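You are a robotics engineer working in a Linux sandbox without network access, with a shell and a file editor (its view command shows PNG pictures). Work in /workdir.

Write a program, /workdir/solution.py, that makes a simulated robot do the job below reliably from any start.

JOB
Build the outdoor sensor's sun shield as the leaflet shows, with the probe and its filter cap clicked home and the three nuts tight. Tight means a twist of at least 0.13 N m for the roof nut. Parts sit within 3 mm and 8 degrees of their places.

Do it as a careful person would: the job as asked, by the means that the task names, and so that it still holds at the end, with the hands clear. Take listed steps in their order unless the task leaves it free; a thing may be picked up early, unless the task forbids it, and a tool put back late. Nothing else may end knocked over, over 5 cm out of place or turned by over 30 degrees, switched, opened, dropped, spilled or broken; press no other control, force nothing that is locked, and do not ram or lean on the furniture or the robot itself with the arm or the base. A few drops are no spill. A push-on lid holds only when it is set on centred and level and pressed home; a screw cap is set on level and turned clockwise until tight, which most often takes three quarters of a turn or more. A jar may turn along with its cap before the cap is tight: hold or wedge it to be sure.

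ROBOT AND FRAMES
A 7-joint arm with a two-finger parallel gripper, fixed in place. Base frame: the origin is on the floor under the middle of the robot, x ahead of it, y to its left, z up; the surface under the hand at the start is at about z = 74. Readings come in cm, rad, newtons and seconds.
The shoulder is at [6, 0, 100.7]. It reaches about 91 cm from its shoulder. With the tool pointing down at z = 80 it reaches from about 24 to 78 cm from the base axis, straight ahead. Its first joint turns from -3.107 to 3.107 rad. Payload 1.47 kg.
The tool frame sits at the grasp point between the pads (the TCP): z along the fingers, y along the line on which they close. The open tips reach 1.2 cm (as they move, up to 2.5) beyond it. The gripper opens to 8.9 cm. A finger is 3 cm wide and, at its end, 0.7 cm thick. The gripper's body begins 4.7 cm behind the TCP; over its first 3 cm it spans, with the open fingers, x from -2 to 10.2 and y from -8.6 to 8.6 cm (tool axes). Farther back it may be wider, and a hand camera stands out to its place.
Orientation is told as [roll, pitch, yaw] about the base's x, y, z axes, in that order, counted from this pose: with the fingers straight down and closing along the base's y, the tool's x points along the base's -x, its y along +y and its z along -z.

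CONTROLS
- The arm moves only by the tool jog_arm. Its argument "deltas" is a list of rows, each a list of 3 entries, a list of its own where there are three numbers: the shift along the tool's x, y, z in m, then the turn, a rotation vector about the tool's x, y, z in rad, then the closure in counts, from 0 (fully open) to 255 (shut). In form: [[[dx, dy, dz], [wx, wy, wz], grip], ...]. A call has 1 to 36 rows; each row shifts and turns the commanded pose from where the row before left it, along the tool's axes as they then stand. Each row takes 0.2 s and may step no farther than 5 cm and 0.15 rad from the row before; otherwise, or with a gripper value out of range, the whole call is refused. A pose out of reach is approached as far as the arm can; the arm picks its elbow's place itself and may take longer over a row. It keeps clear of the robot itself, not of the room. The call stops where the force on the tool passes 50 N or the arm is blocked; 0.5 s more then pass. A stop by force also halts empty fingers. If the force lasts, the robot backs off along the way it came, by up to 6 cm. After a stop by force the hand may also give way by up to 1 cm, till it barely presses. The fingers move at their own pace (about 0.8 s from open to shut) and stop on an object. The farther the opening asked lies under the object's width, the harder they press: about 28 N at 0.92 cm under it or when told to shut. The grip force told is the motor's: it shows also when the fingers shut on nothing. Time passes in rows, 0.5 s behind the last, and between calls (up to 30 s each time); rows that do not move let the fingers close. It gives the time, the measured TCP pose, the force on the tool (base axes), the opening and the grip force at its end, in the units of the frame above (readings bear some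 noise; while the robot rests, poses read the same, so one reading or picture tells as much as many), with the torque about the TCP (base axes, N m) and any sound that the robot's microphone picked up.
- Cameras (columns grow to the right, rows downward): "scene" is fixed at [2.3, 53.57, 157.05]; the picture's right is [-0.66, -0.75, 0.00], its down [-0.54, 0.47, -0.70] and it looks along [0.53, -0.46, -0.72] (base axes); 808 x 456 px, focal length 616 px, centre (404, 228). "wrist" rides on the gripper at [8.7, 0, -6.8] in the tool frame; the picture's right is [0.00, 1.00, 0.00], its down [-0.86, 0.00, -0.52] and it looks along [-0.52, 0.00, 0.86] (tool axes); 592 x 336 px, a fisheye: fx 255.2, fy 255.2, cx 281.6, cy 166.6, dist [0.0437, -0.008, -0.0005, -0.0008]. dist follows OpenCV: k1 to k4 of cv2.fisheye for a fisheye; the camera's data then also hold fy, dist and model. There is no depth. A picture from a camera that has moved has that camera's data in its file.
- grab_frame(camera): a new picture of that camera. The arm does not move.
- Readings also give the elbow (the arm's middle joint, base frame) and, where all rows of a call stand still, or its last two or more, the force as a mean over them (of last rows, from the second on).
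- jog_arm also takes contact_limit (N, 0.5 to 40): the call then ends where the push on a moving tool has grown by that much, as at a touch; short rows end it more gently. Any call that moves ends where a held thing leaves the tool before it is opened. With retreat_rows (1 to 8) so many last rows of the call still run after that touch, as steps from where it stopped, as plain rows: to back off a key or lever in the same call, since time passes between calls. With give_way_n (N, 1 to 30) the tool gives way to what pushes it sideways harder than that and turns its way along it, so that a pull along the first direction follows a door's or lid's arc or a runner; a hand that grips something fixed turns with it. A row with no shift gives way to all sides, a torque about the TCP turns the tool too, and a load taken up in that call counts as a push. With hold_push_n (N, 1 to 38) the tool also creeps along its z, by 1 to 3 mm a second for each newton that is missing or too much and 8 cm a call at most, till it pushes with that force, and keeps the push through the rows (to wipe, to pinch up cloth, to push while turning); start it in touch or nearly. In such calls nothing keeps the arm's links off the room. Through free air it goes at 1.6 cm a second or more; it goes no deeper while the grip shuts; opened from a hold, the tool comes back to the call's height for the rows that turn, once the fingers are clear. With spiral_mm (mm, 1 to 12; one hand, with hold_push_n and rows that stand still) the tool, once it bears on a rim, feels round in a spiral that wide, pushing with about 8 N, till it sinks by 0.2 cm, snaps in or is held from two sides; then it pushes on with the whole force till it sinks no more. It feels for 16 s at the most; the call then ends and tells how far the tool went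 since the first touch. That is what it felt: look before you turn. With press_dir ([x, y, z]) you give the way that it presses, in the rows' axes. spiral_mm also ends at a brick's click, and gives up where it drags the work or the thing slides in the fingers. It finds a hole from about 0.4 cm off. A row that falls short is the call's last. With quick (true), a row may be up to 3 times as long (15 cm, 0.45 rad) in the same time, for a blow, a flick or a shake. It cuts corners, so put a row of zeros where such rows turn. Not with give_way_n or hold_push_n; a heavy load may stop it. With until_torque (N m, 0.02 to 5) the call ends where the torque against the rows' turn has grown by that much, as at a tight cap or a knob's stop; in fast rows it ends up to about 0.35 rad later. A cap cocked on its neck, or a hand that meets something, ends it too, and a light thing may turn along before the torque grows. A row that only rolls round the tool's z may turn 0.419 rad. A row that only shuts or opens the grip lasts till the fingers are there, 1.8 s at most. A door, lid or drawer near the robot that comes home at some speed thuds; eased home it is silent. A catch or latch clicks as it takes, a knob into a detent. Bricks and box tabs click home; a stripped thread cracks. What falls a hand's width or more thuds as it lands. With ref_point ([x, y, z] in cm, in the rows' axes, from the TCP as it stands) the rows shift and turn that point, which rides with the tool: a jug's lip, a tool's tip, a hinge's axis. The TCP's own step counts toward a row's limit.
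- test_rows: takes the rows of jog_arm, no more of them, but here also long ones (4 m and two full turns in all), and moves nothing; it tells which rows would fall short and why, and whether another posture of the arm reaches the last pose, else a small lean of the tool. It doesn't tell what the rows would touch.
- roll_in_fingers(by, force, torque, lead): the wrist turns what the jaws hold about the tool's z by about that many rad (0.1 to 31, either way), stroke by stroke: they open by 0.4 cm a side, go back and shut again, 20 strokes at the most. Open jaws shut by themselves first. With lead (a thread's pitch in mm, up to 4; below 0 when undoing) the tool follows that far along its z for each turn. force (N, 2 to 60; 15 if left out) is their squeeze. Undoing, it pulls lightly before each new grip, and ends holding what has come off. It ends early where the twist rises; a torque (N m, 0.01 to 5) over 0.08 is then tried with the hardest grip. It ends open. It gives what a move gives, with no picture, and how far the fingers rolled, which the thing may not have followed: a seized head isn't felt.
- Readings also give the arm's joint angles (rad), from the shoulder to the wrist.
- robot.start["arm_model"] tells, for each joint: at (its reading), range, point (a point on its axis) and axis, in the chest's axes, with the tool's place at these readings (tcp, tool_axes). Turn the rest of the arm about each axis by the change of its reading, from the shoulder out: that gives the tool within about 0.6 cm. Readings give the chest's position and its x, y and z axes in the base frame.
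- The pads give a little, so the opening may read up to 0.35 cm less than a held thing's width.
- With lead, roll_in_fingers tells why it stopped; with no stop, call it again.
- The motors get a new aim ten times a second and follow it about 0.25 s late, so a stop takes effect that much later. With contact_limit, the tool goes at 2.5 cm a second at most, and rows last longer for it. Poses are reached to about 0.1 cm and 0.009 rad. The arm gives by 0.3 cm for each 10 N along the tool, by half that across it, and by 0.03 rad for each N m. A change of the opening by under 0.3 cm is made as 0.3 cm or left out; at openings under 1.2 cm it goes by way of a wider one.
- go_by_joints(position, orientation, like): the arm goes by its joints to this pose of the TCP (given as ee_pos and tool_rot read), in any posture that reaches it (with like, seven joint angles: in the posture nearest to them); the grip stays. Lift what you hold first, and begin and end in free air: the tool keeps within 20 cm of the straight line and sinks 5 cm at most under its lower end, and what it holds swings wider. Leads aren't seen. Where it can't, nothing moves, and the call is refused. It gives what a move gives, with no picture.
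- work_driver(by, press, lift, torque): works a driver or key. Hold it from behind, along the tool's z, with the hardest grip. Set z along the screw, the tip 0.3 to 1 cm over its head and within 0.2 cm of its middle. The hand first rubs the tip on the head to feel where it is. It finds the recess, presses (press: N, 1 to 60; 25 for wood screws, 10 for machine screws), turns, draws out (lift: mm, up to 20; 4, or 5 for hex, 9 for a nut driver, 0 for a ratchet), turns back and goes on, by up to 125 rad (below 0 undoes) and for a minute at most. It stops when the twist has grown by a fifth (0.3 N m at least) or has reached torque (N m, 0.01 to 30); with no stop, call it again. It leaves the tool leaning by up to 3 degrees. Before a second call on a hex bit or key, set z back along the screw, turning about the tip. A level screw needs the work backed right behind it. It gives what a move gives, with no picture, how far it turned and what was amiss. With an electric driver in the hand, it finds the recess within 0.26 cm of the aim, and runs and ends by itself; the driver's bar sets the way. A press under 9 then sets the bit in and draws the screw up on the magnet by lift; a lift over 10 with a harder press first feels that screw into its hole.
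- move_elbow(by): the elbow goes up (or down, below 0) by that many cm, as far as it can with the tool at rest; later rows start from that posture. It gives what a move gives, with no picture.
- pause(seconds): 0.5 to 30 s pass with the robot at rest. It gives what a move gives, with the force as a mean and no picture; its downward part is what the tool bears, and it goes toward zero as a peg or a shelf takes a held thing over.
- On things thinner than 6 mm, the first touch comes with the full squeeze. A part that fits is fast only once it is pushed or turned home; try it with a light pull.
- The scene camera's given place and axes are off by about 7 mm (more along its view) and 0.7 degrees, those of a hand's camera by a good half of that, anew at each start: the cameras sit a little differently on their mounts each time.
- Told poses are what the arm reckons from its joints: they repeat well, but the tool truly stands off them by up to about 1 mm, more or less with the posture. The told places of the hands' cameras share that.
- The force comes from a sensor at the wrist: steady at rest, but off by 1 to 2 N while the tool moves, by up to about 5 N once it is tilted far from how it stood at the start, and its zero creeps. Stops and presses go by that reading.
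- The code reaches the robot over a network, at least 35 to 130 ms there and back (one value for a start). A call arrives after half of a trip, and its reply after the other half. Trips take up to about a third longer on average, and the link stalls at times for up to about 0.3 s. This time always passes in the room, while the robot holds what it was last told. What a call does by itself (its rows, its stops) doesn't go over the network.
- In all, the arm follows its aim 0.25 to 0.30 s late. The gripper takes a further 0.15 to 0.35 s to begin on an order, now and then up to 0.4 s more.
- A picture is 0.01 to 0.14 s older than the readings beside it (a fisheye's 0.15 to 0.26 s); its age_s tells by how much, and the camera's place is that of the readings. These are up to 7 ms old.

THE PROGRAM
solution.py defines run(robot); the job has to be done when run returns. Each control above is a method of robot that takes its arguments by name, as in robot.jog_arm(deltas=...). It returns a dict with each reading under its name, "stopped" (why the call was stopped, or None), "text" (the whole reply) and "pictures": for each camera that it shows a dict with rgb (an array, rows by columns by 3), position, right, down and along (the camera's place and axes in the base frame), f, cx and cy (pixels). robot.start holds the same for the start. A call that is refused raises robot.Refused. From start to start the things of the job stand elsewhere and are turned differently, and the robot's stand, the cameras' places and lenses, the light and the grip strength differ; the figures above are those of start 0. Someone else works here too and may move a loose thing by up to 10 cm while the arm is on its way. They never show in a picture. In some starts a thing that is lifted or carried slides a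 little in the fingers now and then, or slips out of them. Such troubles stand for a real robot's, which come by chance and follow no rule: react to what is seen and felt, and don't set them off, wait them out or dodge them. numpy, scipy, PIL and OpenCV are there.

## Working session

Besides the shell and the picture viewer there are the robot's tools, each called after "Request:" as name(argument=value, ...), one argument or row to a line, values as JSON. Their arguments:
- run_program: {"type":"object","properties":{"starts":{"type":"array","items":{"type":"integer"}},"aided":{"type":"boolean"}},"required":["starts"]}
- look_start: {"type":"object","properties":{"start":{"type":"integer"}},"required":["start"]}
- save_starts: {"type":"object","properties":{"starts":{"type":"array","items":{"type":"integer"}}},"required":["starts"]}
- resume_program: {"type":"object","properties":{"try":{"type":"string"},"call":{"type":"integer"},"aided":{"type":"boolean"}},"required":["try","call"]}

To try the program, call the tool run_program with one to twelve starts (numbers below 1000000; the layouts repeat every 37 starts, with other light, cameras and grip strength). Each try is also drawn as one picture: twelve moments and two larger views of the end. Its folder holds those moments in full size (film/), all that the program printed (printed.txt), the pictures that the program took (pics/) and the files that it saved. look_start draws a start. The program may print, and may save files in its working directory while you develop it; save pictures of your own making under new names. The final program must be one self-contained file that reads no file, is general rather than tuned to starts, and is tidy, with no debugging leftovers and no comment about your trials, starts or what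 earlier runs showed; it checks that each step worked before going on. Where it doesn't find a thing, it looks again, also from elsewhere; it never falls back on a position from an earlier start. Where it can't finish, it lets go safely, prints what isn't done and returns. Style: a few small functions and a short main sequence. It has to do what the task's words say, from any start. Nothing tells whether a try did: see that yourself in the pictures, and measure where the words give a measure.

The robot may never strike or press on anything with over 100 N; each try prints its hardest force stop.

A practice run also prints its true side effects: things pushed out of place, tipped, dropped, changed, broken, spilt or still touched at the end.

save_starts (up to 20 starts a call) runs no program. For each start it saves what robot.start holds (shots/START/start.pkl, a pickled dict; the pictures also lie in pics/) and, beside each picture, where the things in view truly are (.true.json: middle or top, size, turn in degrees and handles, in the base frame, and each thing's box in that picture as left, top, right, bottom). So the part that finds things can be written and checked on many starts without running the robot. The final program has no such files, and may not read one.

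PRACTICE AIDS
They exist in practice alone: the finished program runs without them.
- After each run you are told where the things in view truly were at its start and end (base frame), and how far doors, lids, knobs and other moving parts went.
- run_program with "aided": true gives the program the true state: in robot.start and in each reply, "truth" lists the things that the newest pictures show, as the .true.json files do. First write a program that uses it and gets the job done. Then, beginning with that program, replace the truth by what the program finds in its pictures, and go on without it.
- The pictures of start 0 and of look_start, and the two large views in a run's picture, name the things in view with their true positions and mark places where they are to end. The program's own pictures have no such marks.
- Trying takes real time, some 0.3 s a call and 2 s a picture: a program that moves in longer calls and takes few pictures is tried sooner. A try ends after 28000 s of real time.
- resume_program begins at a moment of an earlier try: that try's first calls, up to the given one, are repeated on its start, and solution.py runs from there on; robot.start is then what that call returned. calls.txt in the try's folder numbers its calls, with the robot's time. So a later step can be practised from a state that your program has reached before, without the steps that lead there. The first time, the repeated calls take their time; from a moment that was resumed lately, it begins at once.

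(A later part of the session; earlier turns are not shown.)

```bash
cd /workdir; cat src/a_*.py src/b_*.py
```

```text
"""Builds the outdoor sensor's sun shield as its leaflet shows.

Lengths are in cm and angles in rad; a pose is a 4 x 4 matrix in the base frame. A part's own
frame sits at the middle of its lower end, with z toward the end that is up in the finished shield.
"""
import collections
import contextlib
import functools
import itertools

import cv2
import numpy as np
from scipy.ndimage import gaussian_filter1d
from scipy.spatial.transform import Rotation

inv, norm, DEG = np.linalg.inv, np.linalg.norm, np.pi / 180
TABLE, BOARD = 74.0, 75.0
THIRDS = np.arange(3) * 120 * DEG
ROD_CIRCLE, ROD_TOP = 3.2, 15.8


class Retry(Exception):
    """A part slipped, was moved or did not go on: it has to be looked for again."""


class GiveUp(Exception):
    """The job cannot go on."""


# ---------------------------------------------------------------- poses and shapes

def pose(place=(0, 0, 0), turn=(0, 0, 0)):
    result = np.eye(4)
    result[:3, :3], result[:3, 3] = cv2.Rodrigues(np.array(turn, float))[0], place
    return result


def spin(angle):
    return pose(turn=(0, 0, angle))


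def about(point, turn):
    return pose(point, turn) @ pose(-np.asarray(point))


def raised(frame, by):
    return pose((0, 0, by)) @ frame


def carry(frame, points):
    return np.asarray(points, float) @ frame[:3, :3].T + frame[:3, 3]


def turn_of(frame):
    return Rotation.from_matrix(frame[:3, :3]).as_rotvec()


def unit(vectors):
    return vectors / (norm(vectors, axis=-1, keepdims=True) + 1e-12)


def toward(angle):
    return np.stack([np.cos(angle), np.sin(angle), 0 * angle], -1)


def bearing(vector):
    return np.arctan2(vector[1], vector[0])


def wrap(angle, period=2 * np.pi):
    return (angle + period / 2) % period - period / 2


class Piece:
    """A solid of revolution, given by its outline of (radius, height) pairs from below."""

    def __init__(self, outline, bore=0.0, at=(0, 0, 0)):
        self.radii, self.heights = np.array(outline, float).T
        self.bore, self.at = bore, np.array(at, float)
        self.middle = self.at + (0, 0, (self.heights[0] + self.heights[-1]) / 2)
        self.size = np.hypot(self.radii.max(), np.ptp(self.heights) / 2)

    def gap(self, points):
        """About how far the points lie outside the solid; below zero inside it."""
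        x, y, z = np.moveaxis(points - self.at, -1, 0)
        radius = np.hypot(x, y)
        wall = np.maximum(radius - np.interp(z, self.heights, self.radii), self.bore - radius if self.bore else -9)
        return np.maximum(wall, np.maximum(self.heights[0] - z, z - self.heights[-1]))

    def edges(self, eye):
        """Points and tangents of the circles and of the sides as seen from the eye."""
        circles = list(zip(self.radii, self.heights))
        if self.bore:
            circles.append((self.bore, self.heights[-1 if eye[2] > self.middle[2] else 0]))
        points, tangents = [], []
        for radius, height in circles:
            angles = np.linspace(0, 2 * np.pi, 16 + int(12 * radius), endpoint=False)
            points.append(radius * toward(angles) + (0, 0, height))
            tangents.append(toward(angles + np.pi / 2))
        away = eye - self.at
        for k in np.flatnonzero((np.diff(self.radii) == 0) & (self.radii[1:] < norm(away[:2]))):
            heights = np.arange(self.heights[k] + 0.15, self.heights[k + 1] - 0.1, 0.15)
            for side in (-1, 1):
                angle = bearing(away) + side * np.arccos(self.radii[k] / norm(away[:2]))
                points.append(self.radii[k] * toward(angle) + np.outer(heights, (0, 0, 1)))
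                tangents.append(np.tile((0, 0, 1), (len(heights), 1)))
        return np.vstack(points) + self.at, np.vstack(tangents)

    def skin(self):
        heights = np.arange(self.heights[0], self.heights[-1], 0.6)
        circles = [*zip(self.radii, self.heights), *zip(np.interp(heights, self.heights, self.radii), heights)]
        return self.at + np.vstack([radius * toward(np.linspace(0, 2 * np.pi, 6 + int(7 * radius), endpoint=False))
                                    + (0, 0, height) for radius, height in circles])


def three(outline):
    return [Piece(outline, at=ROD_CIRCLE * toward(angle)) for angle in THIRDS]


LOUVRE = [(5.4, 0.24), (4.0, 1.6), (2.43, 1.6), (2.43, 2.4)]
SHAPES = {
    'foot': [Piece([(5.7, 0), (5.7, 1.2), (4.59, 1.2), (4.59, 1.78), (0.93, 1.78), (0.93, 3.0)]),
             *three([(0.235, 1.8), (0.235, ROD_TOP - 0.08), (0.165, ROD_TOP)])],
    'ring': [Piece(LOUVRE, 2.11), *three([(0.3, 1.6)])],
    'shut louvre': [Piece(LOUVRE), *three([(0.3, 1.6)])],
    'roof': [Piece([(6.0, 0.2), (5.0, 1.2), (0.78, 1.2), (0.78, 2.32)]), *three([(0.3, 1.2)])],
    'probe': [Piece([(0.17, 0), (0.39, 0.28), (0.39, 1), (0.69, 1), (0.69, 5), (0.47, 5), (0.47, 5.97), (0.31, 6.2)])],
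    'cap': [Piece([(0.8, 0), (0.8, 2.1), (0.7, 2.2)])],
    'sleeve': [Piece([(0.6, 0), (0.6, 1.8)], 0.37)],
    'nut': [Piece([(0.62, 0), (0.62, 1.1), (0.99, 1.1), (0.99, 2.19)], 0.27)],
    'holder': [Piece([(0.89, -0.2), (0.89, 1.0)])],
    'peg': [Piece([(0.25, 0), (0.25, 0.8)])],
}
SKINS = {kind: np.vstack([piece.skin() for piece in pieces]) for kind, pieces in SHAPES.items()}
DISCS = ('foot', 'ring', 'shut louvre', 'roof')


class Thing:
    """A part with its pose. Of a sleeve, and of a cap until its mouth is seen, either end may be the top."""

    def __init__(self, kind, frame):
        self.kind, self.pose, self.pieces = kind, frame, SHAPES[kind]
        self.either_way = kind == 'sleeve'

    @property
    def radius(self):
        return self.pieces[0].radii.max()

    @property
    def height(self):
        return self.pieces[0].heights[-1]

    @property
    def middle(self):
        return carry(self.pose, self.pieces[0].middle)

    @property
    def axis(self):
        return self.pose[:3, 2]

    @property
    def lying(self):
        return abs(self.axis[2]) < 0.7

    def skin(self):
        return carry(self.pose, SKINS[self.kind])

    def point_along(self, direction):
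        """Takes the end that points in this direction for the top."""
        self.either_way = self.kind == 'sleeve'
        if self.axis @ direction < 0:
            self.pose = self.pose @ pose((0, 0, self.height), (np.pi, 0, 0))


def move(things, motion):
    for thing in things:
        thing.pose = motion @ thing.pose


def tip_reach(opening):
    """How far the fingertips stand beyond the TCP."""
    return np.sqrt(30.25 - (opening / 2 - 0.9) ** 2) - 3.0


def hand_boxes(opening):
    """Lower and upper corners, in the tool frame, of boxes around the fingers, the body and the camera."""
    tip, inner = tip_reach(opening), opening / 2
    boxes = []
    for half, thickness, back, front in ((1.5, 0.75, tip - 1.6, tip), (1.5, 1.25, tip - 3.8, tip - 1.6),
                                         (1.9, 3.2, -4.7, tip - 3.8)):
        boxes += [[(-half, inner, back), (half, inner + thickness, front)],
                  [(-half, -inner - thickness, back), (half, -inner, front)]]
    wide = max(5.2, inner + 4.15)
    return np.array(boxes + [[(-2.3, -wide, -7.7), (2.7, wide, -4.67)], [(-4.7, -5.0, -20), (4.7, 5.0, -7.7)],
                             [(2.2, -2.3, -9.3), (10.2, 2.3, -4.7)]])


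# ---------------------------------------------------------------- pictures and fitting

def sample(image, pixels):
    flat = np.float32(pixels).reshape(-1, pixels.shape[-2], 2)
    values = cv2.remap(image, flat, None, cv2.INTER_LINEAR, borderMode=cv2.BORDER_REPLICATE)
    return values.reshape(pixels.shape[:-1] + image.shape[2:])


class View:
    """A picture with its camera. mount corrects the camera's told pose and is shared by all wrist views."""

    def __init__(self, picture, mount=None, tool=None, opening=0.0):
        self.rgb, self.tool, self.opening = np.float32(picture['rgb']), tool, opening
        self.mount = np.zeros(6) if mount is None else mount
        left, _, right = np.linalg.svd(np.column_stack([picture[name] for name in ('right', 'down', 'along')]))
        self.told = pose(picture['position'])
        self.told[:3, :3] = left @ right
        self.focal = np.array([picture['f'], picture.get('fy', picture['f'])])
        self.centre = np.array([picture['cx'], picture['cy']])
        self.bend = np.r_[picture['dist'][::-1], 1] if picture.get('model') == 'fisheye' else None

    @property
    def pose(self):
        return self.told @ pose(self.mount[:3], self.mount[3:])

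    @property
    def eye(self):
        return self.pose[:3, 3]

    def project(self, points):
        local = carry(inv(self.pose), points)
        angle = np.arctan2(norm(local[..., :2], axis=-1), local[..., 2])
        radius = np.tan(np.minimum(angle, 1.5)) if self.bend is None else angle * np.polyval(self.bend, angle ** 2)
        return unit(local[..., :2]) * radius[..., None] * self.focal + self.centre

    def sees(self, points, blockers=(), owner=None):
        """Which points lie in the picture, hidden neither by the fingers nor by the blockers."""
        pixels, eye = self.project(points), self.eye
        seen = np.all((pixels > 4) & (pixels < np.array(self.rgb.shape[1::-1]) - 5), -1)
        if self.tool is not None:
            seen &= norm(pixels - self.centre, axis=-1) < 275
            start = carry(inv(self.tool), eye)
            rays = carry(inv(self.tool), points) - start + 1e-9
            for low, high in hand_boxes(self.opening)[:-2]:
                pad = 0.0 if owner and norm(owner.middle - self.tool[:3, 3]) < 5 else 0.25
                ends = np.stack([(low - (0.25, pad, 0.25) - start) / rays, (high + (0.25, pad, 0.25) - start) / rays])
                seen &= ends.min(0).max(-1) > np.minimum(ends.max(0).min(-1), 0.99)
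        for thing in blockers:
            local = carry(inv(thing.pose), points[seen])
            rays = unit(carry(inv(thing.pose), eye) - local)
            free = np.ones(len(local), bool)
            for piece in thing.pieces:
                nearest = np.sum((piece.middle - local) * rays, -1)
                near = norm(local + nearest[:, None] * rays - piece.middle, axis=-1) < piece.size + 0.2
                if piece.heights[-1] > piece.heights[0] and near.any():
                    steps = np.maximum(nearest[near, None] + np.linspace(-1, 1, 48) * piece.size, 0.1)
                    gaps = piece.gap(local[near, None] + steps[..., None] * rays[near, None])
                    free[near] &= gaps.min(1) > (-0.02 if thing is owner else 0.15)
            seen[seen] = free
        return seen

    def outline(self, thing, blockers=None, pieces=None):
        """The thing's visible edge points, their pixels, the edges' normals in the picture and in space."""
        eye = carry(inv(thing.pose), self.eye)
        points, tangents = map(np.vstack, zip(*[piece.edges(eye) for piece in pieces or thing.pieces]))
        points, tangents = carry(thing.pose, points), tangents @ thing.pose[:3, :3].T
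        seen = self.sees(points, [] if blockers is None else {thing, *blockers}, thing)
        points, tangents = points[seen], tangents[seen]
        pixels = self.project(points)
        slopes = (self.project(points[:, None] + 0.01 * np.eye(3)) - pixels[:, None]) / 0.01
        normals = unit(np.einsum('ni,nij->nj', tangents, slopes))[:, ::-1] * (1, -1)
        return points, pixels, normals, np.einsum('nij,nj->ni', slopes, normals)

    def find_edges(self, pixels, normals, reach):
        """Offset along each normal of the best edge within reach (pixels), and how clear it is (0 to 1)."""
        if not len(pixels):
            return np.zeros(0), np.zeros(0)
        steps = np.arange(-reach - 2, reach + 2.1, 0.5)
        lines = pixels[:, None] + steps[:, None] * normals[:, None]
        along = (normals[:, ::-1] * (0.7, -0.7))[:, None]
        profiles = sum(sample(self.rgb, lines + side * along) for side in (-1, 0, 1)) / 3
        slope = norm(gaussian_filter1d(profiles, 1.0, axis=1, order=1, mode='nearest'), axis=-1)[:, 3:-3] * 2
        before, peak, after = slope[:, :-2], slope[:, 1:-1], slope[:, 2:]
        offsets = steps[4:-4] + 0.25 * (before - after) / np.minimum(before - 2 * peak + after, -1e-3)
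        clear = ((peak >= before) & (peak > after)) * peak ** 2 / (peak ** 2 + 15 ** 2)
        best = np.arange(len(pixels)), np.argmax(clear * np.exp(-0.3 * (steps[4:-4] / reach) ** 2), 1)
        return np.clip(offsets[best], -reach - 1, reach + 1), clear[best]


def agreement(views, thing, blockers=None, pieces=None):
    """The share of the thing's visible edges that the pictures show where they are expected."""
    found = [view.find_edges(*view.outline(thing, blockers, pieces)[1:3], 1.0)[1] for view in views]
    return np.concatenate(found).sum() / (sum(map(len, found)) + 5)


def fit(views, groups, blockers=(), reaches=(5, 4, 3, 2, 1.5, 1.5), mount_play=None):
    """Moves each group of things as one body until its edges lie on those in the pictures.

    groups holds (things, play): how far they may shift along and turn about the base's axes, as six
    spreads or a covariance. With mount_play the wrist camera's mount is corrected too.
    """
    plays = [play for _, play in groups] + [np.full(6, 1e-6) if mount_play is None else mount_play]
    stiffness, total = np.zeros((6 * len(plays),) * 2), np.zeros(6 * len(plays))
    for k, play in enumerate(map(np.array, plays)):
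        stiffness[6 * k:6 * k + 6, 6 * k:6 * k + 6] = inv(play if play.ndim == 2 else np.diag(play ** 2))
    for reach in reaches:
        rows, offsets, weights = [np.zeros((0, len(total)))], [np.zeros(0)], [np.zeros(0)]
        for view, (k, (things, _)) in itertools.product(views, enumerate(groups)):
            for thing in things:
                points, pixels, normals, pulls = view.outline(thing, [*things, *blockers])
                offset, clear = view.find_edges(pixels, normals, reach)
                row, axes = np.zeros((len(points), len(total))), view.pose[:3, :3]
                row[:, 6 * k:6 * k + 6] = np.hstack([pulls, np.cross(points - things[0].middle, pulls)])
                row[:, -6:] = -np.hstack([pulls @ axes, np.cross(points - view.eye, pulls) @ axes])
                rows.append(row), offsets.append(offset), weights.append(clear)
        rows, offsets, weights = np.vstack(rows), np.concatenate(offsets), np.concatenate(weights)
        step = np.zeros(len(total))
        for _ in range(5):
            weighted = rows.T * (weights / (1 + ((offsets - rows @ step) / (0.3 * reach)) ** 2))
            step = np.linalg.solve(weighted @ rows + stiffness, weighted @ offsets - stiffness @ total)
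        total += step
        for (things, _), change in zip(groups, step.reshape(-1, 6)):
            move(things, pose(change[:3]) @ about(things[0].middle, change[3:]))
        views[0].mount += step[-6:] * (mount_play is not None)
```

```bash
cd /workdir; cat src/c_*.py src/d_*.py
```

```text
# ---------------------------------------------------------------- finding things

def play(across, up, tilt, yaw):
    """Spreads of a pose for fit(): cm across and up, degrees of tilt and yaw."""
    return np.array([across, across, up, tilt * DEG, tilt * DEG, yaw * DEG]) + 1e-5


def level_grid(centre, span, cell):
    steps = np.arange(-round(span / cell), round(span / cell) + 1) * cell
    return centre + np.stack(np.meshgrid(steps, steps, [0.0]), -1)[:, :, 0]


def circle(radius, height, count=24):
    return radius * toward(np.linspace(0, 2 * np.pi, count, endpoint=False)) + (0, 0, height)


def apart(first, second):
    return norm(np.subtract(first, second)[..., :2], axis=-1)


def paint(mask, outlines):
    for outline in outlines:
        cv2.fillConvexPoly(mask, cv2.convexHull(np.int32(np.round(outline * 8))), 1, shift=3)
    return mask


def slices(thing, shrink=0.0):
    """The thing as convex slices, each given by the points of its two circles."""
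    for piece in thing.pieces:
        heights = np.clip(piece.heights, piece.heights[0] + shrink, piece.heights[-1] - shrink)
        circles = [carry(thing.pose, piece.at + circle(*place)) for place in zip(piece.radii - shrink, heights)]
        yield from (np.vstack(circles[k:k + 2]) for k in np.flatnonzero(np.diff(heights)))


def open_pixels(view, things):
    """1 where the picture shows neither these things, nor the fingers, nor the lens's rim."""
    outlines = [view.project(points) for thing in things for points in slices(thing)]
    mask = paint(np.zeros(view.rgb.shape[:2], np.uint8), outlines)
    if view.tool is not None:
        for low, high in hand_boxes(view.opening)[:-2]:
            paint(mask, [view.project(carry(view.tool, list(itertools.product(*np.linspace(low, high, 4).T))))])
        mask[norm(np.indices(mask.shape)[::-1].T - view.centre, axis=-1).T > 280] = 1
    mask[[0, -1]] = mask[:, [0, -1]] = 1
    return np.float32(1 - cv2.dilate(mask, np.ones((5, 5))))


@functools.lru_cache(8)
def tints(view):
    """Per pixel, from -1 (no) to 1 (yes): whether it is board green, orange or ochre, black, or blue."""
    smooth = cv2.GaussianBlur(view.rgb, (0, 0), 0.7)
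    red, green, blue = np.moveaxis(smooth, -1, 0)
    greenness, warmth = (green - red) / (green + red + 10), (red - blue) / (red + blue + 20)
    blueness = np.minimum((blue - green) / (blue + green + 20) - 0.14, greenness) / 0.06
    board = np.minimum((greenness - 0.13) / 0.05, -blueness)
    balanced = smooth / (np.median(smooth[board > 1], 0) if np.any(board > 1) else np.float32([52, 88, 83]))
    shade = balanced[..., 1]
    redder, bluer = ((balanced[..., k] - shade) / (shade + 0.05) for k in (0, 2))
    grey = np.minimum((redder + bluer) / 2 - 0.06, bluer - 0.03) / 0.04
    black = np.min([np.maximum(grey, (0.25 - shade) / 0.1), (1.4 - shade) / 0.2, (0.15 - warmth) / 0.08], 0)
    signs = dict(board=board, warm=(warmth - 0.22) / 0.1, black=np.maximum(black, blueness), blue=blueness)
    return {name: np.clip(sign, -1, 1) for name, sign in signs.items()}


def filling(view, part):
    """How well the picture shows a small part's colour where the part is expected, from -1 to 1."""
    mask = paint(np.zeros(view.rgb.shape[:2], np.float32), map(view.project, slices(part, 0.1))) * open_pixels(view, [])
    return np.sum(mask * tints(view)['warm' if part.kind in ('cap', 'sleeve') else 'black']) / (mask.sum() + 1)


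def laid_flat(views, images, grid):
    return [sample(image, view.project(grid)) for view, image in zip(views, images)]


def shade_of(view, thing, radius, height):
    return np.median(sample(view.rgb, view.project(carry(thing.pose, circle(radius, height))))[..., 0])


def nearest_view(views, point):
    return max(views, key=lambda view: view.sees(point + 4 * toward(THIRDS)).sum() - norm(view.eye - point) / 100)


def find_board(views, around):
    """The green board's frame, x pointing away from the robot, and its half sizes."""
    grid = level_grid((*around[:2], BOARD), 66, 0.15)
    votes = sum(sample(tints(view)['board'] * open_pixels(view, []), view.project(grid))
                / norm(grid - view.eye, axis=-1) ** 4 for view in views)
    green = cv2.morphologyEx(np.uint8(votes > 0), cv2.MORPH_OPEN, np.ones((9, 9)))
    count, labels, stats, _ = cv2.connectedComponentsWithStats(cv2.dilate(green, np.ones((15, 15))))
    if count < 2 or stats[1:, 4].max() < 25000:
        return None
    cells = grid[(labels == 1 + stats[1:, 4].argmax()) & (green > 0), :2]
    corners = cv2.boxPoints(cv2.minAreaRect(np.float32(cells)))
    depth, length = sorted([corners[1] - corners[0], corners[2] - corners[1]], key=norm)
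    centre = corners.mean(0)
    frame = pose((*centre, BOARD), (0, 0, bearing(depth * np.sign(depth @ centre))))
    return frame, np.array([norm(depth), norm(length)]) / 2 + 0.15


def find_circles(views, radius, centre, span, hidden=()):
    """(strength, middle) of the level circles of this radius around the centre, at its height."""
    cell, best = 0.25, 0
    grid, offsets = level_grid(centre, span + radius, cell), level_grid(0, radius + 1, cell)
    band = np.exp(-((norm(offsets, axis=-1) - radius) / 0.25) ** 2)
    double = 2 * np.arctan2(offsets[..., 1], offsets[..., 0])
    for view in views:
        flat, seen = laid_flat([view] * 2, (view.rgb, open_pixels(view, hidden)), grid)
        slopes = (cv2.Scharr(flat, -1, 1, 0) + 1j * cv2.Scharr(flat, -1, 0, 1)) / 32
        edges = (slopes ** 2).sum(-1) / ((np.abs(slopes) ** 2).sum(-1) + 12 ** 2) * seen
        best = np.maximum(best, (cv2.filter2D(edges.real, -1, band * np.cos(double))
                                 + cv2.filter2D(edges.imag, -1, band * np.sin(double))) / band.sum())
    peaks = (best > 0.3) & (best == cv2.dilate(best, np.ones((21, 21)))) & (apart(grid, centre) < span)
    return sorted(zip(best[peaks], grid[peaks]), key=lambda found: -found[0])


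def find_turn(views, thing, blockers=None):
    """The turn about its axis that brings a disc's holes, or the foot's rods, onto those in the pictures."""
    options = [Thing(thing.kind, thing.pose @ spin(angle)) for angle in np.arange(-60, 60, 2) * DEG]
    best = max(options, key=lambda option: agreement(views, option, blockers, option.pieces[1:]))
    return best.pose @ inv(thing.pose)


def find_discs(views, centre, span, bench):
    """The loose rings, the shut louvre and the roof around the centre."""
    found, discs = [], []
    for kind in ('ring', 'roof'):
        circles = find_circles(views, SHAPES[kind][0].radii[0], (*centre[:2], BOARD + 0.2), span, bench.built)
        found += [(strength, middle, kind) for strength, middle in circles if bench.beyond(middle) < 1]
    for _, middle, kind in sorted(found, key=lambda option: -option[0]):
        disc, view = Thing(kind, pose((*middle[:2], BOARD))), nearest_view(views, middle)
        if any(apart(other.middle, middle) < 4 for other in discs + bench.built):
            continue
        if kind == 'ring' and shade_of(view, disc, 1.2, 2.4) > 0.75 * shade_of(view, disc, 4.6, 1.0):
            disc = Thing('shut louvre', disc.pose)
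        fit([view], [([disc], play(0.5, 0.02, 3, 0))], bench.built, (4, 3, 2))
        disc.pose = find_turn([view], disc) @ disc.pose
        fit([view], [([disc], play(0.2, 0.02, 3, 5))], bench.built, (2, 1.5))
        if agreement([view], disc, bench.built) > 0.3:
            discs.append(disc)
    return discs


def rim_of(disc):
    rim = Thing(disc.kind, pose((*disc.middle[:2], BOARD)))
    rim.pieces = [Piece([(disc.radius, disc.pieces[0].heights[0])])]
    return rim


def fit_stack(views, built, motion, blockers=()):
    """Fits the foot and its top part, from starts around this motion: how well the pictures show them, and the motion."""
    fits = []
    for shift in (np.zeros(3), *circle(0.25, 0, 6)):
        stack = [Thing(thing.kind, pose(shift) @ motion @ thing.pose) for thing in built]
        shown = stack[:1] + [thing for thing in stack[1:] if thing.kind in DISCS or len(stack) < 4][-1:]
        others = [thing for thing in (*stack, *blockers) if thing not in shown]
        fit(views, [(shown, play(0.3, 0.06, 0.1, 2))], others, (4, 3, 2, 1.5, 1.5))
        shares = [agreement(views, thing, shown + others) for thing in shown if thing.kind in DISCS]
        fits.append((np.mean(shares) - 0.08 * norm(shift), stack[0].pose @ inv(built[0].pose)))
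    return max(fits, key=lambda found: found[0])


def find_foot(views, built, span):
    """Moves the foot, with all that is built on it, to where the pictures show it; tells whether they do."""
    foot, top, options = built[0], [thing for thing in built if thing.kind in DISCS][-1], []
    radius, height = (4.59, 1.78) if top is foot else (top.pieces[0].radii[0], 0.2)
    centre = carry(top.pose, (0, 0, height))
    for _, middle in find_circles(views, radius, centre, span)[:3]:
        for start in level_grid(middle - centre, 0.7 * (top is not foot), 0.7).reshape(-1, 3):
            disc = Thing(top.kind, pose(start) @ top.pose)
            disc.pieces = disc.pieces[:1]
            fit(views, [([disc], play(0.5, 0, 0, 0))], (), (5, 4, 3, 2))
            options.append((agreement(views, disc, []), disc.pose @ inv(top.pose)))
    share, motion = max(options, key=lambda option: option[0], default=(0, None))
    if share > 0.25:
        stack = [Thing(thing.kind, motion @ thing.pose) for thing in built]
        turned = find_turn(views, stack[0], [thing for thing in stack if thing.kind in DISCS][1:][-1:]) @ motion
        fits = [fit_stack(views, built, start) for start in (motion, turned)]
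        share, motion = fits[int(fits[1][0] > fits[0][0] + 0.03)]
    if share > 0.25:
        move(built, motion)
    return share > 0.25


def resting(kind, place, tilt, heading=0.0):
    """A small part at rest with its middle over the place: upright (tilt 0), lying, or upside down."""
    part = Thing(kind, pose(place, (0, 0, heading)) @ pose(turn=(0, tilt, 0)) @ pose(-SHAPES[kind][0].middle))
    part.pose = raised(part.pose, part.radius if part.lying else part.height / 2)
    part.either_way = kind in ('sleeve', 'cap')
    if kind == 'probe' and not part.lying:
        part.pose, part.pieces = raised(part.pose, 0.2), part.pieces + SHAPES['holder']
    return part


def best_match(views, signs, options, spot):
    """Shifts each option over the flattened pictures; gives score, fill and the option that best covers its tint."""
    cell, best = 0.1, (0, 0, None)
    span, leeway = (7, 3) if options[0].kind == 'probe' else (3.5, 1.2)
    sheets, shifts = laid_flat(views, signs, level_grid(spot, span + leeway, cell)), level_grid(0, leeway, cell)
    for thing in options:
        scores, area, parts = 0, 1, list(slices(thing, 0.08))
        for view, sheet in zip(views, sheets):
            shadows = [view.eye + (points - view.eye) * (spot[2] - view.eye[2]) / (points[:, 2:] - view.eye[2])
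                       for points in parts]
            mask = paint(np.zeros((2 * round(span / cell) + 1,) * 2, np.float32),
                         [(shadow - spot + span)[:, :2] / cell for shadow in shadows])
            scores = scores + cv2.matchTemplate(sheet, mask, cv2.TM_CCORR)
            area = area + cv2.matchTemplate(np.abs(sheet), mask, cv2.TM_CCORR)
        top = np.unravel_index(scores.argmax(), scores.shape)
        if scores[top] > best[0]:
            best, thing.pose = (scores[top], scores[top] / area[top], thing), pose(shifts[top]) @ thing.pose
    return best


def kinds_at(view, tint, spot):
    """The kinds of small part that the colours around the spot allow."""
    pixels = view.project(level_grid(spot, 1.0 if tint == 'warm' else 5.5, 0.1))
    if tint == 'black':
        near_blue = np.sum(sample(tints(view)['blue'], pixels) > 0) > 20
        return ['probe'] * int(near_blue) + ['nut']
    weights = np.maximum(sample(tints(view)['warm'], pixels).ravel(), 1e-6)
    red, green, blue = np.average(sample(view.rgb, pixels).reshape(-1, 3), 0, weights)
    return ['sleeve' if red - green > 0.52 * (red - blue) else 'cap']


def attitudes(kind):
    """The tilts at which a small part can rest, each with the headings at which it looks different."""
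    headings = np.arange(0, 180 if kind in ('cap', 'sleeve') else 360, 15) * DEG
    return [(0, [0]), (np.pi / 2, headings)] + [(np.pi, [0])] * (kind == 'nut')


def identify(views, signs, kinds, spot, bench):
    """The small part, of one of these kinds, whose shape and edges best suit the pictures of the spot, or None."""
    foot, found = bench.built[0], []
    for floor, kind in itertools.product(set(bench.surface(level_grid(spot, 1.2, 1.2)).ravel()), kinds):
        for tilt, headings in attitudes(kind):
            options = [resting(kind, (*spot[:2], floor), tilt, heading) for heading in headings]
            score, fill, part = best_match(views, signs, options, spot)
            if fill > 0.4 and bench.surface(part.middle) == floor and apart(part.middle, foot.middle) > foot.radius + 0.5:
                fit(views, [([part], play(0.15, 0.02, 0.1, 5 * part.lying))], bench.built, (3, 2, 1.5))
                found.append((score, agreement(views, part, bench.built), part))
    top = max((score for score, _, _ in found), default=1)
    return max(found, key=lambda match: match[0] / top + match[1], default=[None])[-1]


def find_small(views, centre, span, bench, known):
    """The probe, the cap, the sleeves and the nuts around the centre."""
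    grid, things = level_grid((*centre[:2], BOARD + 0.3), span, 0.2), []
    inside = (apart(grid, centre) < span) & (bench.beyond(grid) < 0)
    for tint in ('warm', 'black'):
        hidden = bench.built + (known + things) * (tint == 'black')
        signs = [tints(view)[tint] * open_pixels(view, hidden) for view in views]
        votes = cv2.GaussianBlur(sum(laid_flat(views, signs, grid)), (0, 0), 1.5) * inside
        for _ in range(16):
            if votes.max() < 0.3:
                break
            spot = grid[np.unravel_index(votes.argmax(), votes.shape)]
            votes[apart(grid, spot) < 1] = 0
            part = identify(views, signs, kinds_at(nearest_view(views, spot), tint, spot), spot, bench)
            if part:
                things.append(part)
                signs = [sign * open_pixels(view, [part]) for view, sign in zip(views, signs)]
                votes = np.minimum(votes, cv2.GaussianBlur(sum(laid_flat(views, signs, grid)), (0, 0), 1.5))
    return things


def find_pegs(views, bench):
    """The empty pegs, which show as dark dots on the board."""
    grid, dark, seen = level_grid((*bench.frame[:2, 3], BOARD + 0.3), 45, 0.15), 0, 1
    for view in views:
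        green, clear = laid_flat([view] * 2, (view.rgb[..., 1], open_pixels(view, bench.things)), grid)
        green = cv2.GaussianBlur(green, (0, 0), 1) + 1
        around = cv2.morphologyEx(green, cv2.MORPH_CLOSE, np.ones((9, 9)))
        dark, seen = dark + clear * (1 - green / around), seen + clear
    dark = dark / seen * np.all(np.abs(carry(inv(bench.frame), grid)[..., :2]) < bench.half - 2, -1)
    spots = grid[(dark > 0.18) & (dark == cv2.dilate(dark, np.ones((15, 15))))]
    return [Thing('peg', pose((*spot[:2], BOARD))) for spot in spots
            if all(apart(spot, thing.middle) > thing.radius + 1 for thing in bench.things)]


def find_mouth(view, cap):
    """Makes the cap's mouth its lower end, if the picture shows which end that is."""
    facing = unit(view.eye - cap.middle) @ cap.axis
    inner, outer = (carry(cap.pose, np.vstack([circle(radius, cap.height * (facing > 0)) for radius in radii]))
                    for radii in ((0.15, 0.3, 0.45), (0.6, 0.7)))
    red = cv2.GaussianBlur(view.rgb[..., 0], (0, 0), 1)
    shade = np.percentile(sample(red, view.project(inner)), 15) / np.percentile(sample(red, view.project(outer)) + 1, 85)
    note('mouth', facing, shade)
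    if abs(facing) > 0.65 and not 0.38 < shade < 0.52 and view.sees(inner[:48], owner=cap).all():
        cap.point_along((view.eye - cap.middle) * (-1 if shade < 0.45 else 1))


# ---------------------------------------------------------------- the arm

def hand(heading, lean=0.0):
    """The tool's attitude: fingers down, camera toward heading; lean lifts the camera's side."""
    return spin(heading) @ pose(turn=(0, -lean, 0)) @ np.diag([1.0, -1, -1, 1])


def heading_of(tool):
    return bearing(tool[:3, 1]) + np.pi / 2


class Arm:
    """The robot's controls in terms of poses.

    aim is the commanded pose and pose the measured one; held is the part in the fingers, with
    its pose in the tool frame; load is the force and the torque on the tool.
    """

    def __init__(self, robot):
        self.robot, self.mount, self.closure, self.held, self.clicks = robot, np.zeros(6), 0, None, 0
        model, chest = robot.start['arm_model'], robot.start['chest position']
        self.zero, self.limits = np.array(model['at']), np.array(model['range'])
        self.points, self.axes = np.add(model['point'], chest), unit(np.array(model['axis']))
        self.end = pose(np.add(model['tcp'], chest))
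        self.end[:3, :3] = Rotation.from_matrix(np.transpose(model['tool_axes'])).as_matrix()
        self.read(robot.start)

    def read(self, reply, aim=None):
        """Takes in a reply and tells whether the call ran to its end."""
        self.reply, self.joints, self.opening = reply, np.array(reply['joint angles']), reply['width']
        self.load = np.r_[reply['ft_force'], reply['moment']]
        self.clicks += 'snap' in str(reply.get('heard'))
        self.pose = pose(reply['ee_pos'], Rotation.from_euler('xyz', reply['tool_rot']).as_rotvec()) @ hand(np.pi)
        whole = not reply['stopped'] and not any(name.startswith('out of reach') for name in reply)
        self.aim = aim if whole and aim is not None else self.pose
        if self.held and self.opening < 0.4:
            self.held = None
            raise Retry('it slipped out of the fingers')
        return whole

    def chain(self, joints):
        """The tool's pose and each joint's point and axis at these joint angles."""
        frame, points, axes = np.eye(4), [], []
        for point, axis, angle in zip(self.points, self.axes, joints - self.zero):
            points.append(carry(frame, point)), axes.append(frame[:3, :3] @ axis)
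            step = pose(point, axis * angle)
            step[:3, 3] -= step[:3, :3] @ point
            frame = frame @ step
        return frame @ self.end, np.array(points), np.array(axes)

    def descend(self, goal, joints, limits, ease):
        """Joint angles for the goal, sought from these on within the limits, or None; ease pulls them toward zero."""
        for count in range(45):
            tool, points, axes = self.chain(joints)
            error = np.r_[(goal - tool)[:3, 3] / 30, turn_of(goal @ inv(tool))]
            slopes = np.vstack([np.cross(axes, tool[:3, 3] - points).T / 30, axes.T])
            undo = slopes.T @ inv(slopes @ slopes.T + 1e-3 * np.eye(6))
            step = undo @ error - (np.eye(7) - undo @ slopes) @ (joints * ease) * (count < 30)
            joints = np.clip(joints + step / max(1, np.abs(step).max() / 0.5), *limits.T)
            if np.abs(step).max() < 1e-3 and norm(error) < 2e-3:
                break
        return joints if norm(error) < 3e-3 else None

    def solve(self, goal, seed=None):
        """Joint angles for the goal, or None: near the seed, else with the elbow up and the wrist little twisted."""
        if norm(goal[:3, 3] - 24.7 * goal[:3, 2] - self.points[1]) > 73:
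            return None
        if seed is not None:
            return self.descend(goal, seed, self.limits + (0.05, -0.05), 0)
        swing, found = bearing(goal[:3, 3] - 20 * goal[:3, 2] - self.points[0]), []
        limits, twist = self.limits + (0.15, -0.15), np.array([0, 0, 0.3, 0, 0.1, 0, 0])
        for wrist in ((0, 0.8), (0, -0.6), (1.5, 0.8), (-1.5, 0.8)):
            joints = self.descend(goal, np.array([swing, 0.2, 0, 1.9, *wrist, 0]), np.vstack([limits[:6], (-9, 9)]), twist)
            if joints is not None and abs(wrap(joints[6])) < limits[6, 1] - 0.12:
                found.append(np.r_[joints[:6], wrap(joints[6])])
                if np.abs(found[-1]) @ twist < 0.2:
                    break
        return min(found, key=lambda joints: np.abs(joints) @ twist, default=None)

    def follow(self, path, **stops):
        """Moves the tool through these poses, one a row, and tells whether it got to the last."""
        steps = [inv(start) @ end for start, end in zip([self.aim, *path], path)]
        rows = [[(step[:3, 3] / 100).tolist(), turn_of(step).tolist(), self.closure] for step in steps]
        return all(self.read(self.robot.jog_arm(deltas=rows[k:k + 36], **stops), path[:k + 36][-1])
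                   for k in range(0, len(rows), 36))

    def sweep(self, start, end, count):
        """The tool's poses while the joints turn evenly from start to end."""
        return [self.chain(joints)[0] for joints in np.linspace(start, end, count)]

    def swing(self, goal, joints):
        """Goes to the goal by turning all joints evenly; where the robot refuses that, by rows along the same way."""
        angles = Rotation.from_rotvec(turn_of(goal @ hand(np.pi).T)).as_euler('xyz')
        try:
            return self.read(self.robot.go_by_joints(position=goal[:3, 3].tolist(), orientation=angles.tolist(),
                                                     like=joints.tolist()), goal)
        except self.robot.Refused:
            steps = [inv(start) @ end for start, end in itertools.pairwise(self.sweep(self.joints, joints, 21))]
            count = int(20 * max(max(norm(step[:3, 3]) / 3, norm(turn_of(step)) / 0.11) for step in steps)) + 2
            return self.follow(self.sweep(self.joints, joints, count)[1:] + [goal])

    def slide(self, goal, step=2.0, **stops):
        """Moves the tool along a straight line, step cm a row, and tells whether it got there."""
        shift, turn = (goal - self.aim)[:3, 3], turn_of(inv(self.aim) @ goal)
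        shares = np.linspace(0, 1, int(max(norm(shift) / step, norm(turn) / 0.14)) + 2)[1:]
        return self.follow([pose(shift * share) @ self.aim @ pose(turn=turn * share) for share in shares], **stops)

    def rise(self, by, step=2.0, **stops):
        return self.slide(raised(self.aim, by), step, **stops)

    def is_over(self, tool):
        return norm(turn_of(inv(self.pose) @ tool)) < 0.15 and apart(self.pose[:3, 3], tool[:3, 3]) < 0.7

    def creep(self, goal):
        """Comes down on the goal in short moves, each making good what the one before fell short; ends at a touch."""
        rest = self.load[:3]
        for left in (0.5, 0.2, 0, 0, 0):
            if left or apart(goal[:3, 3], self.pose[:3, 3]) > 0.025 or abs(goal[2, 3] - self.pose[2, 3]) > 0.1:
                free = self.slide(raised(goal, left) @ inv(self.pose) @ self.aim, 0.3, contact_limit=5)
                if not free or norm(self.load[:3] - rest) > 3.5:
                    break
        return norm((goal - self.pose)[:3, 3]) < 0.25

    def press(self, force, depth):
        """Presses straight down, harder and harder, until it clicks or has the force or the depth; then eases off."""
        rest, clicks, start, slack = self.load[2], self.clicks, self.pose, self.aim
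        while self.clicks == clicks and self.load[2] - rest < force and start[2, 3] - self.pose[2, 3] < depth:
            plumb = raised(start, self.pose[2, 3] - start[2, 3] - 0.22)
            if not self.slide(plumb @ inv(self.pose) @ self.aim, 0.1):
                break
        self.slide(raised(slack, self.pose[2, 3] - start[2, 3]), 0.3)
        for _ in range(3):
            if abs(self.load[2] - rest) > 2.5:
                self.rise((self.load[2] - rest) / 28, 0.3)

    def let_down(self, floor, step):
        """Lowers the tool to this height, yielding to what pushes it aside or twists it; tells whether it got there."""
        rest, touched = self.load, False
        for _ in range(14):
            push, left = self.load - rest, self.pose[2, 3] - floor
            if left < 0.15 or push[2] > 8:
                break
            if touched or norm(push[:3]) > 2:
                aside = 0.05 * unit(push[:2]) * (norm(push[:2]) > 0.7)
                twist = 0.008 * np.sign(push[5]) * (abs(push[5]) > 0.04)
                self.slide(pose((*aside, -0.18)) @ about(self.aim[:3, 3], (0, 0, twist)) @ self.aim, 0.1)
                touched = False
            else:
                touched = not self.rise(-left, step, contact_limit=5)
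        return self.pose[2, 3] - floor < 0.25

    def grip(self, opening):
        self.closure, self.held = int(np.clip(round(255 * (1 - opening / 8.89)), 0, 255)), None
        self.rise(0)

    def look(self):
        picture = self.robot.grab_frame(camera='wrist')['pictures']['wrist']
        return View(picture, self.mount, self.pose, self.opening)
```

```bash
cd /workdir; cat src/e_*.py src/f_*.py
```

```text
# ---------------------------------------------------------------- the bench and the ways over it

class Bench:
    """What is known of the table: the board, the loose parts, the pegs and the holder that are fixed to it,
    the foot with what is built on it, and the tool poses at which a grasp failed."""

    def __init__(self, frame, half):
        self.frame, self.half = frame, half
        self.loose, self.fixed, self.built, self.failed = [], [], [], []

    @property
    def things(self):
        return self.loose + self.fixed + self.built

    def surface(self, points):
        return np.where(np.all(np.abs(carry(inv(self.frame), points)[..., :2]) < self.half, -1), BOARD, TABLE)

    def beyond(self, points):
        """How far the points lie outside the work area: the board and the table beside and before it."""
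        x, y, _ = np.moveaxis(carry(inv(self.frame), points), -1, 0)
        return np.max([x - self.half[0] + 0.5, np.abs(y) - self.half[1] - 4, -x - self.half[0] - 20], 0)

    def headroom(self, points):
        """The least height of the points over the ground, which is taken to rise behind and beside the board."""
        x, y, _ = carry(inv(self.frame), points).T
        bank = np.maximum(1.8 * (x - self.half[0] - 2), np.minimum(2 * (np.abs(y) - self.half[1] - 4), 13))
        return np.min(points[:, 2] - np.maximum(self.surface(points), TABLE + bank))

    def rim_near(self, point):
        near = np.clip(carry(inv(self.frame), point)[:2] + np.arange(-6, 6, 0.3)[:, None], -self.half, self.half)
        sides = [np.where(np.arange(2) == k, side * self.half, near) for k in range(2) for side in (-1, 1)]
        return carry(self.frame, np.pad(np.vstack(sides), ((0, 0), (0, 1)), constant_values=-0.1))

    def gaps(self, tool, opening, held=None, skip=None):
        """The room that the hand, with a held part, has to the ground, to the board's rim and to things."""
        boxes = hand_boxes(opening)
        corners = carry(tool, [corner for box in boxes for corner in itertools.product(*box.T)])
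        corners[32:, 2] -= 0.7
        rooms = [self.headroom(np.vstack([corners, carry(tool, held.skin())]) if held else corners)]
        skins = [thing.skin() for thing in self.things if thing is not skip and apart(thing.middle, tool[:3, 3]) < 28]
        for points in (self.rim_near(tool[:3, 3]), np.vstack(skins + [np.zeros((1, 3))])):
            local = carry(inv(tool), points)[:, None]
            rooms.append(norm(np.maximum(np.maximum(boxes[:, 0] - local, local - boxes[:, 1]), 0), axis=-1).min())
            if held:
                solid = Piece([(held.radius, 0), (held.radius, held.height)])
                rooms[-1] = min(rooms[-1], solid.gap(carry(inv(tool @ held.pose), points)).min())
        return rooms

    def crowding(self, tool, opening, skip=None):
        """A cost that grows as the hand comes near things; infinite where it would touch."""
        ground, rim, things = self.gaps(tool, opening, skip=skip)
        return 0.15 / rim + 0.6 / things if ground > 0.08 and rim > 0.15 and things > 0.2 else np.inf

    def wrist_is_clear(self, points):
        """Whether the wrist, given the joints' points, keeps off the table and the things on it."""
        links = np.linspace(points[3], points[4], 6)[3:]
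        skins = np.vstack([thing.skin() for thing in self.things] + [np.zeros((1, 3))])
        return links[:, 2].min() > BOARD + 5.5 and norm(skins[:, None] - links, axis=-1).min() > 6

    def hides(self, point, eye):
        """Whether the foot, with what is built on it, stands between the point and the eye."""
        sight = np.linspace(point, eye, 30)
        return any(np.any((apart(sight, foot.middle) < 6.5) & (sight[:, 2] < BOARD + ROD_TOP))
                   for foot in self.built[:1] if apart(point, foot.middle) > 6)

    def free_spots(self, near, radius):
        """Places on the board, within easy reach, that have room for a part of this radius; the best first."""
        spots = carry(self.frame, level_grid(0, 40, 2)).reshape(-1, 3)
        spots = spots[np.all(np.abs(carry(inv(self.frame), spots)[:, :2]) < self.half - max(radius, 4.5) - 1, -1)]
        room = np.min([apart(spots, thing.middle) - thing.radius - 3 * (thing.kind == 'foot')
                       for thing in self.things], 0) - radius
        cost = apart(spots, near) / 12 - np.minimum(room, 3 if radius > 3 else 7) + np.maximum(apart(spots, 0) - 66, 0)
        cost[room < 0.8] = np.inf
        while cost.min() < np.inf:
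            yield spots[cost.argmin()]
            cost[apart(spots, spots[cost.argmin()]) < 6] = np.inf

    def take_stock(self, views, centre, span):
        """Replaces what was known around the centre by what the views show there."""
        seen = [thing for thing in self.loose if apart(thing.middle, centre) < span - 1
                and any(view.sees(thing.middle[None], self.built)[0] for view in views)]
        kept = [thing for thing in self.loose if thing not in seen]
        found = find_discs(views, centre, span, self)
        found += find_small(views, centre, span, self, kept + self.fixed + found)
        self.loose = found + [thing for thing in kept
                              if all(apart(thing.middle, new.middle) > max(thing.radius, new.radius) for new in found)]


class Pilot:
    """Brings the hand over the bench without touching anything."""

    def __init__(self, arm, bench):
        self.arm, self.bench = arm, bench

    def reachable(self, options, lift=4):
        """Yields, cheapest first, those (cost, tool pose, ...) options that the arm can take up and leave upward."""
        for option in sorted((option for option in options if option[0] < np.inf), key=lambda option: option[0]):
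            joints = self.arm.solve(option[1])
            if (joints is not None and self.bench.wrist_is_clear(self.arm.chain(joints)[1])
                    and self.arm.solve(raised(option[1], lift), joints) is not None):
                yield option

    def room(self, tool):
        return min(self.bench.gaps(tool, self.arm.opening, self.arm.held))

    def swing_is_clear(self, start, end, margin):
        chains = map(self.arm.chain, np.linspace(start, end, 3 + int(np.abs(end - start).max() / 0.06)))
        return all(self.room(tool) > margin and self.bench.wrist_is_clear(points) for tool, points, _ in chains)

    def places_over(self, tool, joints, margin):
        """(height, joint angles) of the poses straight over the tool's that have this much room."""
        for height in (0, 3, 6, 10, 15, 21, 27):
            joints = self.arm.solve(raised(tool, height), joints)
            if joints is None:
                break
            if self.room(raised(tool, height)) > margin:
                yield height, joints

    def travel(self, tool, above=0.0):
        """Goes to so far above this pose: rises as needed, swings over by the joints and comes down."""
        arm, joints, goal = self.arm, self.arm.solve(tool), raised(tool, above)
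        for margin in () if joints is None else (4, 8, 12, 1.5) if arm.held else (1.5, 4, 8):
            ways = itertools.product(self.places_over(arm.aim, arm.joints, margin),
                                     self.places_over(goal, joints, margin))
            for (lift, start), (drop, end) in sorted(ways, key=lambda way: np.hypot(way[0][0], way[1][0])):
                if self.swing_is_clear(start, end, margin):
                    if (not lift or arm.rise(lift)) and arm.swing(raised(goal, drop), end):
                        return not drop or arm.slide(goal, contact_limit=8)
                    break
        return False

    def view_of(self, point, distance, heading, unlike=None):
        """Looks at the point from about this heading; from another side than the unlike view, if given."""
        options = []
        for turn, lean, far in itertools.product(np.arange(-150, 181, 30) * DEG, (0, 20, 40, 55), (1, 1.3, 1.7)):
            attitude = hand(heading + turn, lean * DEG)
            eye = point - carry(attitude, (-0.36, 0, 0.933)) * distance * far
            tool = pose(eye) @ attitude @ pose((-8.7, 0, 6.8))
            alike = 0 if unlike is None else max(0, 0.6 - norm(unit(eye - point) - unit(unlike.eye - point)))
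            options.append((abs(turn) / 3 + lean / 40 + 2 * far + 2 * self.bench.hides(point, eye) + 5 * alike, tool))
        clear = (tool for _, tool in self.reachable(options) if self.room(tool) > 2)
        if not any(map(self.travel, itertools.islice(clear, 4))):
            raise GiveUp('the arm finds no place to look from')
        return self.arm.look()


# ---------------------------------------------------------------- ways to hold a part

Grasp = collections.namedtuple('Grasp', 'cost tool opening width detours')
HEADINGS = np.arange(0, 360, 15) * DEG
LAYING = ((0, 0), (0, 1.1), (0, -1.1), (15, -0.6), (30, -0.3), (45, 0), (58, 0.2))


def pinch(point, heading, lean, along, down, width):
    """The tool pose whose lowest pad corner lies along toward the heading and down below the point."""
    corner = np.array([-1.5 * np.sign(lean), 0, tip_reach(width)])
    return pose(point + along * toward(heading) - (0, 0, down)) @ hand(heading, lean * DEG) @ pose(-corner)


def disc_holds(disc):
    """Louvres by the collar, with the fingers clear of the holes, and the roof by its knob."""
    piece = disc.pieces[0]
    point, width = np.array([0, 0, piece.heights[-2] + 0.13]), 2 * piece.radii[-1]
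    for heading in THIRDS + 60 * DEG:
        yield disc.pose @ pinch(point, heading, 0, 0 if disc.kind == 'roof' else -0.8, 0, width), width, 0
    outward = bearing(disc.middle) - bearing(disc.pose[:3, 0])
    for turn, lean in itertools.product((0, -20, 20, -45, 45), (15, 25, 35, 45, 55)):
        along = np.tan(lean * DEG) * 0.3 - 0.3 / np.tan(lean * DEG)
        tool = pinch(point, outward + turn * DEG, lean, max(along, -0.6), 0, width)
        yield disc.pose @ tool, width, 1 + lean / 100 + abs(turn) / 300


def lying_holds(part):
    """Leaning toward the part's top, so that a quarter turn sets it upright; else from above, to lay it anew."""
    width, down, top = 2 * part.radius, part.radius - 0.15, bearing(part.axis)
    point = carry(part.pose, (0, 0, {'nut': 1.65, 'probe': 3.9}.get(part.kind, part.height / 2)))
    for heading in (top, top + np.pi)[:1 + part.either_way]:
        if part.kind == 'nut':
            yield pinch(point, heading, -30, 1.12, down, width), width, 1
        else:
            yield pinch(point, heading, -30, 0.58 * down, down, width), width, 0
    for heading, (lean, along) in itertools.product((top, top + np.pi), LAYING):
        detours = 2 + lean / 200 + abs(along) / 20
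        yield pinch(point, heading, lean, along, down, width), width, detours
        yield pinch(part.middle, heading + np.pi / 2, lean, along, down, part.height), part.height, detours + 0.2


def standing_holds(part):
    """From above, except what goes between the rods or has to be turned over: that from the side."""
    width, top, upright = 2 * part.radius, part.middle + (0, 0, part.height / 2), part.axis[2] > 0
    for heading in HEADINGS:
        if part.kind == 'probe':
            yield pinch(top, heading, 60, -0.55, 4.1, width), width, 0
            continue
        if part.kind == 'sleeve' or part.kind == 'nut' and upright:
            depths = (1.1, 0.6) if part.kind == 'sleeve' else (0.75,)
            for lean, aside, down in itertools.product((0, -12, -24), (0, 0.8, -0.8), depths):
                tool = pose(top - (0, 0, down)) @ hand(heading, lean * DEG) @ pose((aside, 0, -tip_reach(width)))
                yield tool, width, abs(lean) / 200 + abs(aside) / 15 + 0.2 * (depths[0] - down)
            continue
        yield pinch(top, heading, 0, 0, 0.75, width), width, 3
        if not upright:
            yield pinch(top, heading, 65, -0.1, part.height - 0.15, width), width, 2
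        elif part.kind == 'cap':
            yield pinch(top, heading, 60, -0.55, part.height - 0.15, width), width, 0


def grasps(bench, part, direct=False):
    """The ways to take the part. detours counts how often it has to be put down before it can be fitted."""
    holds = (disc_holds if part.kind in DISCS else lying_holds if part.lying else standing_holds)(part)
    holds = [hold for hold in holds if not direct or hold[2] < 1]
    for (tool, width, detours), spare in itertools.product(holds, (1.6, 0.7)):
        awkward = abs(wrap(heading_of(tool) - bearing(part.middle))) / 10 + 0.3 / spare
        failures = sum(norm((tool - failed)[:3] * (3, 3, 3, 1)) < 3 for failed in bench.failed)
        cost = 3 * detours + 2 * failures + awkward + bench.crowding(tool, width + spare, part)
        yield Grasp(cost, tool, width + spare, width, int(detours))


def upright_lean(held):
    """The lean of the hand at which the held part stands upright."""
    return np.arctan2(held.axis[0], -held.axis[2])


def as_gripped(part, tool):
    """The part in the tool frame, once the pads have centred and squared it."""
    held = Thing(part.kind, inv(tool) @ part.pose)
    if part.either_way:
        held.point_along((0, 0, -1))
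    if part.kind not in DISCS and abs(held.axis[1]) < 0.7:
        held.pose = pose(held.middle) @ inv(hand(0, upright_lean(held))) @ pose(-held.pieces[0].middle)
    held.pose[1, 3] -= held.middle[1]
    return held


def settings(held, spot):
    """(cost, tool pose, the part at rest) for the ways to put the held part down on the spot."""
    across, upright = abs(held.axis[1]) > 0.7, upright_lean(held)
    turns = (0,) if held.kind in DISCS else (90, -90) if held.kind == 'probe' else (0, 90, -90)
    for heading, lean in itertools.product(HEADINGS[::2], [0] if across else wrap(upright + np.array(turns) * DEG)):
        if -37 * DEG < lean < 67 * DEG:
            tool = hand(heading, lean)
            part = Thing(held.kind, tool @ held.pose)
            tool = pose(spot - (*part.middle[:2], part.skin()[:, 2].min() if part.lying else part.pose[2, 3])) @ tool
            pads = carry(tool, [(side, 0, tip_reach(2 * held.radius)) for side in (-1.5, 1.5)])
            fall = max(spot[2] + 0.1 - pads[:, 2].min(), 0)
            if fall < (1.3 if part.lying else 0.15):
                yield fall + abs(lean) / 10, raised(tool, fall), Thing(held.kind, tool @ held.pose)
```

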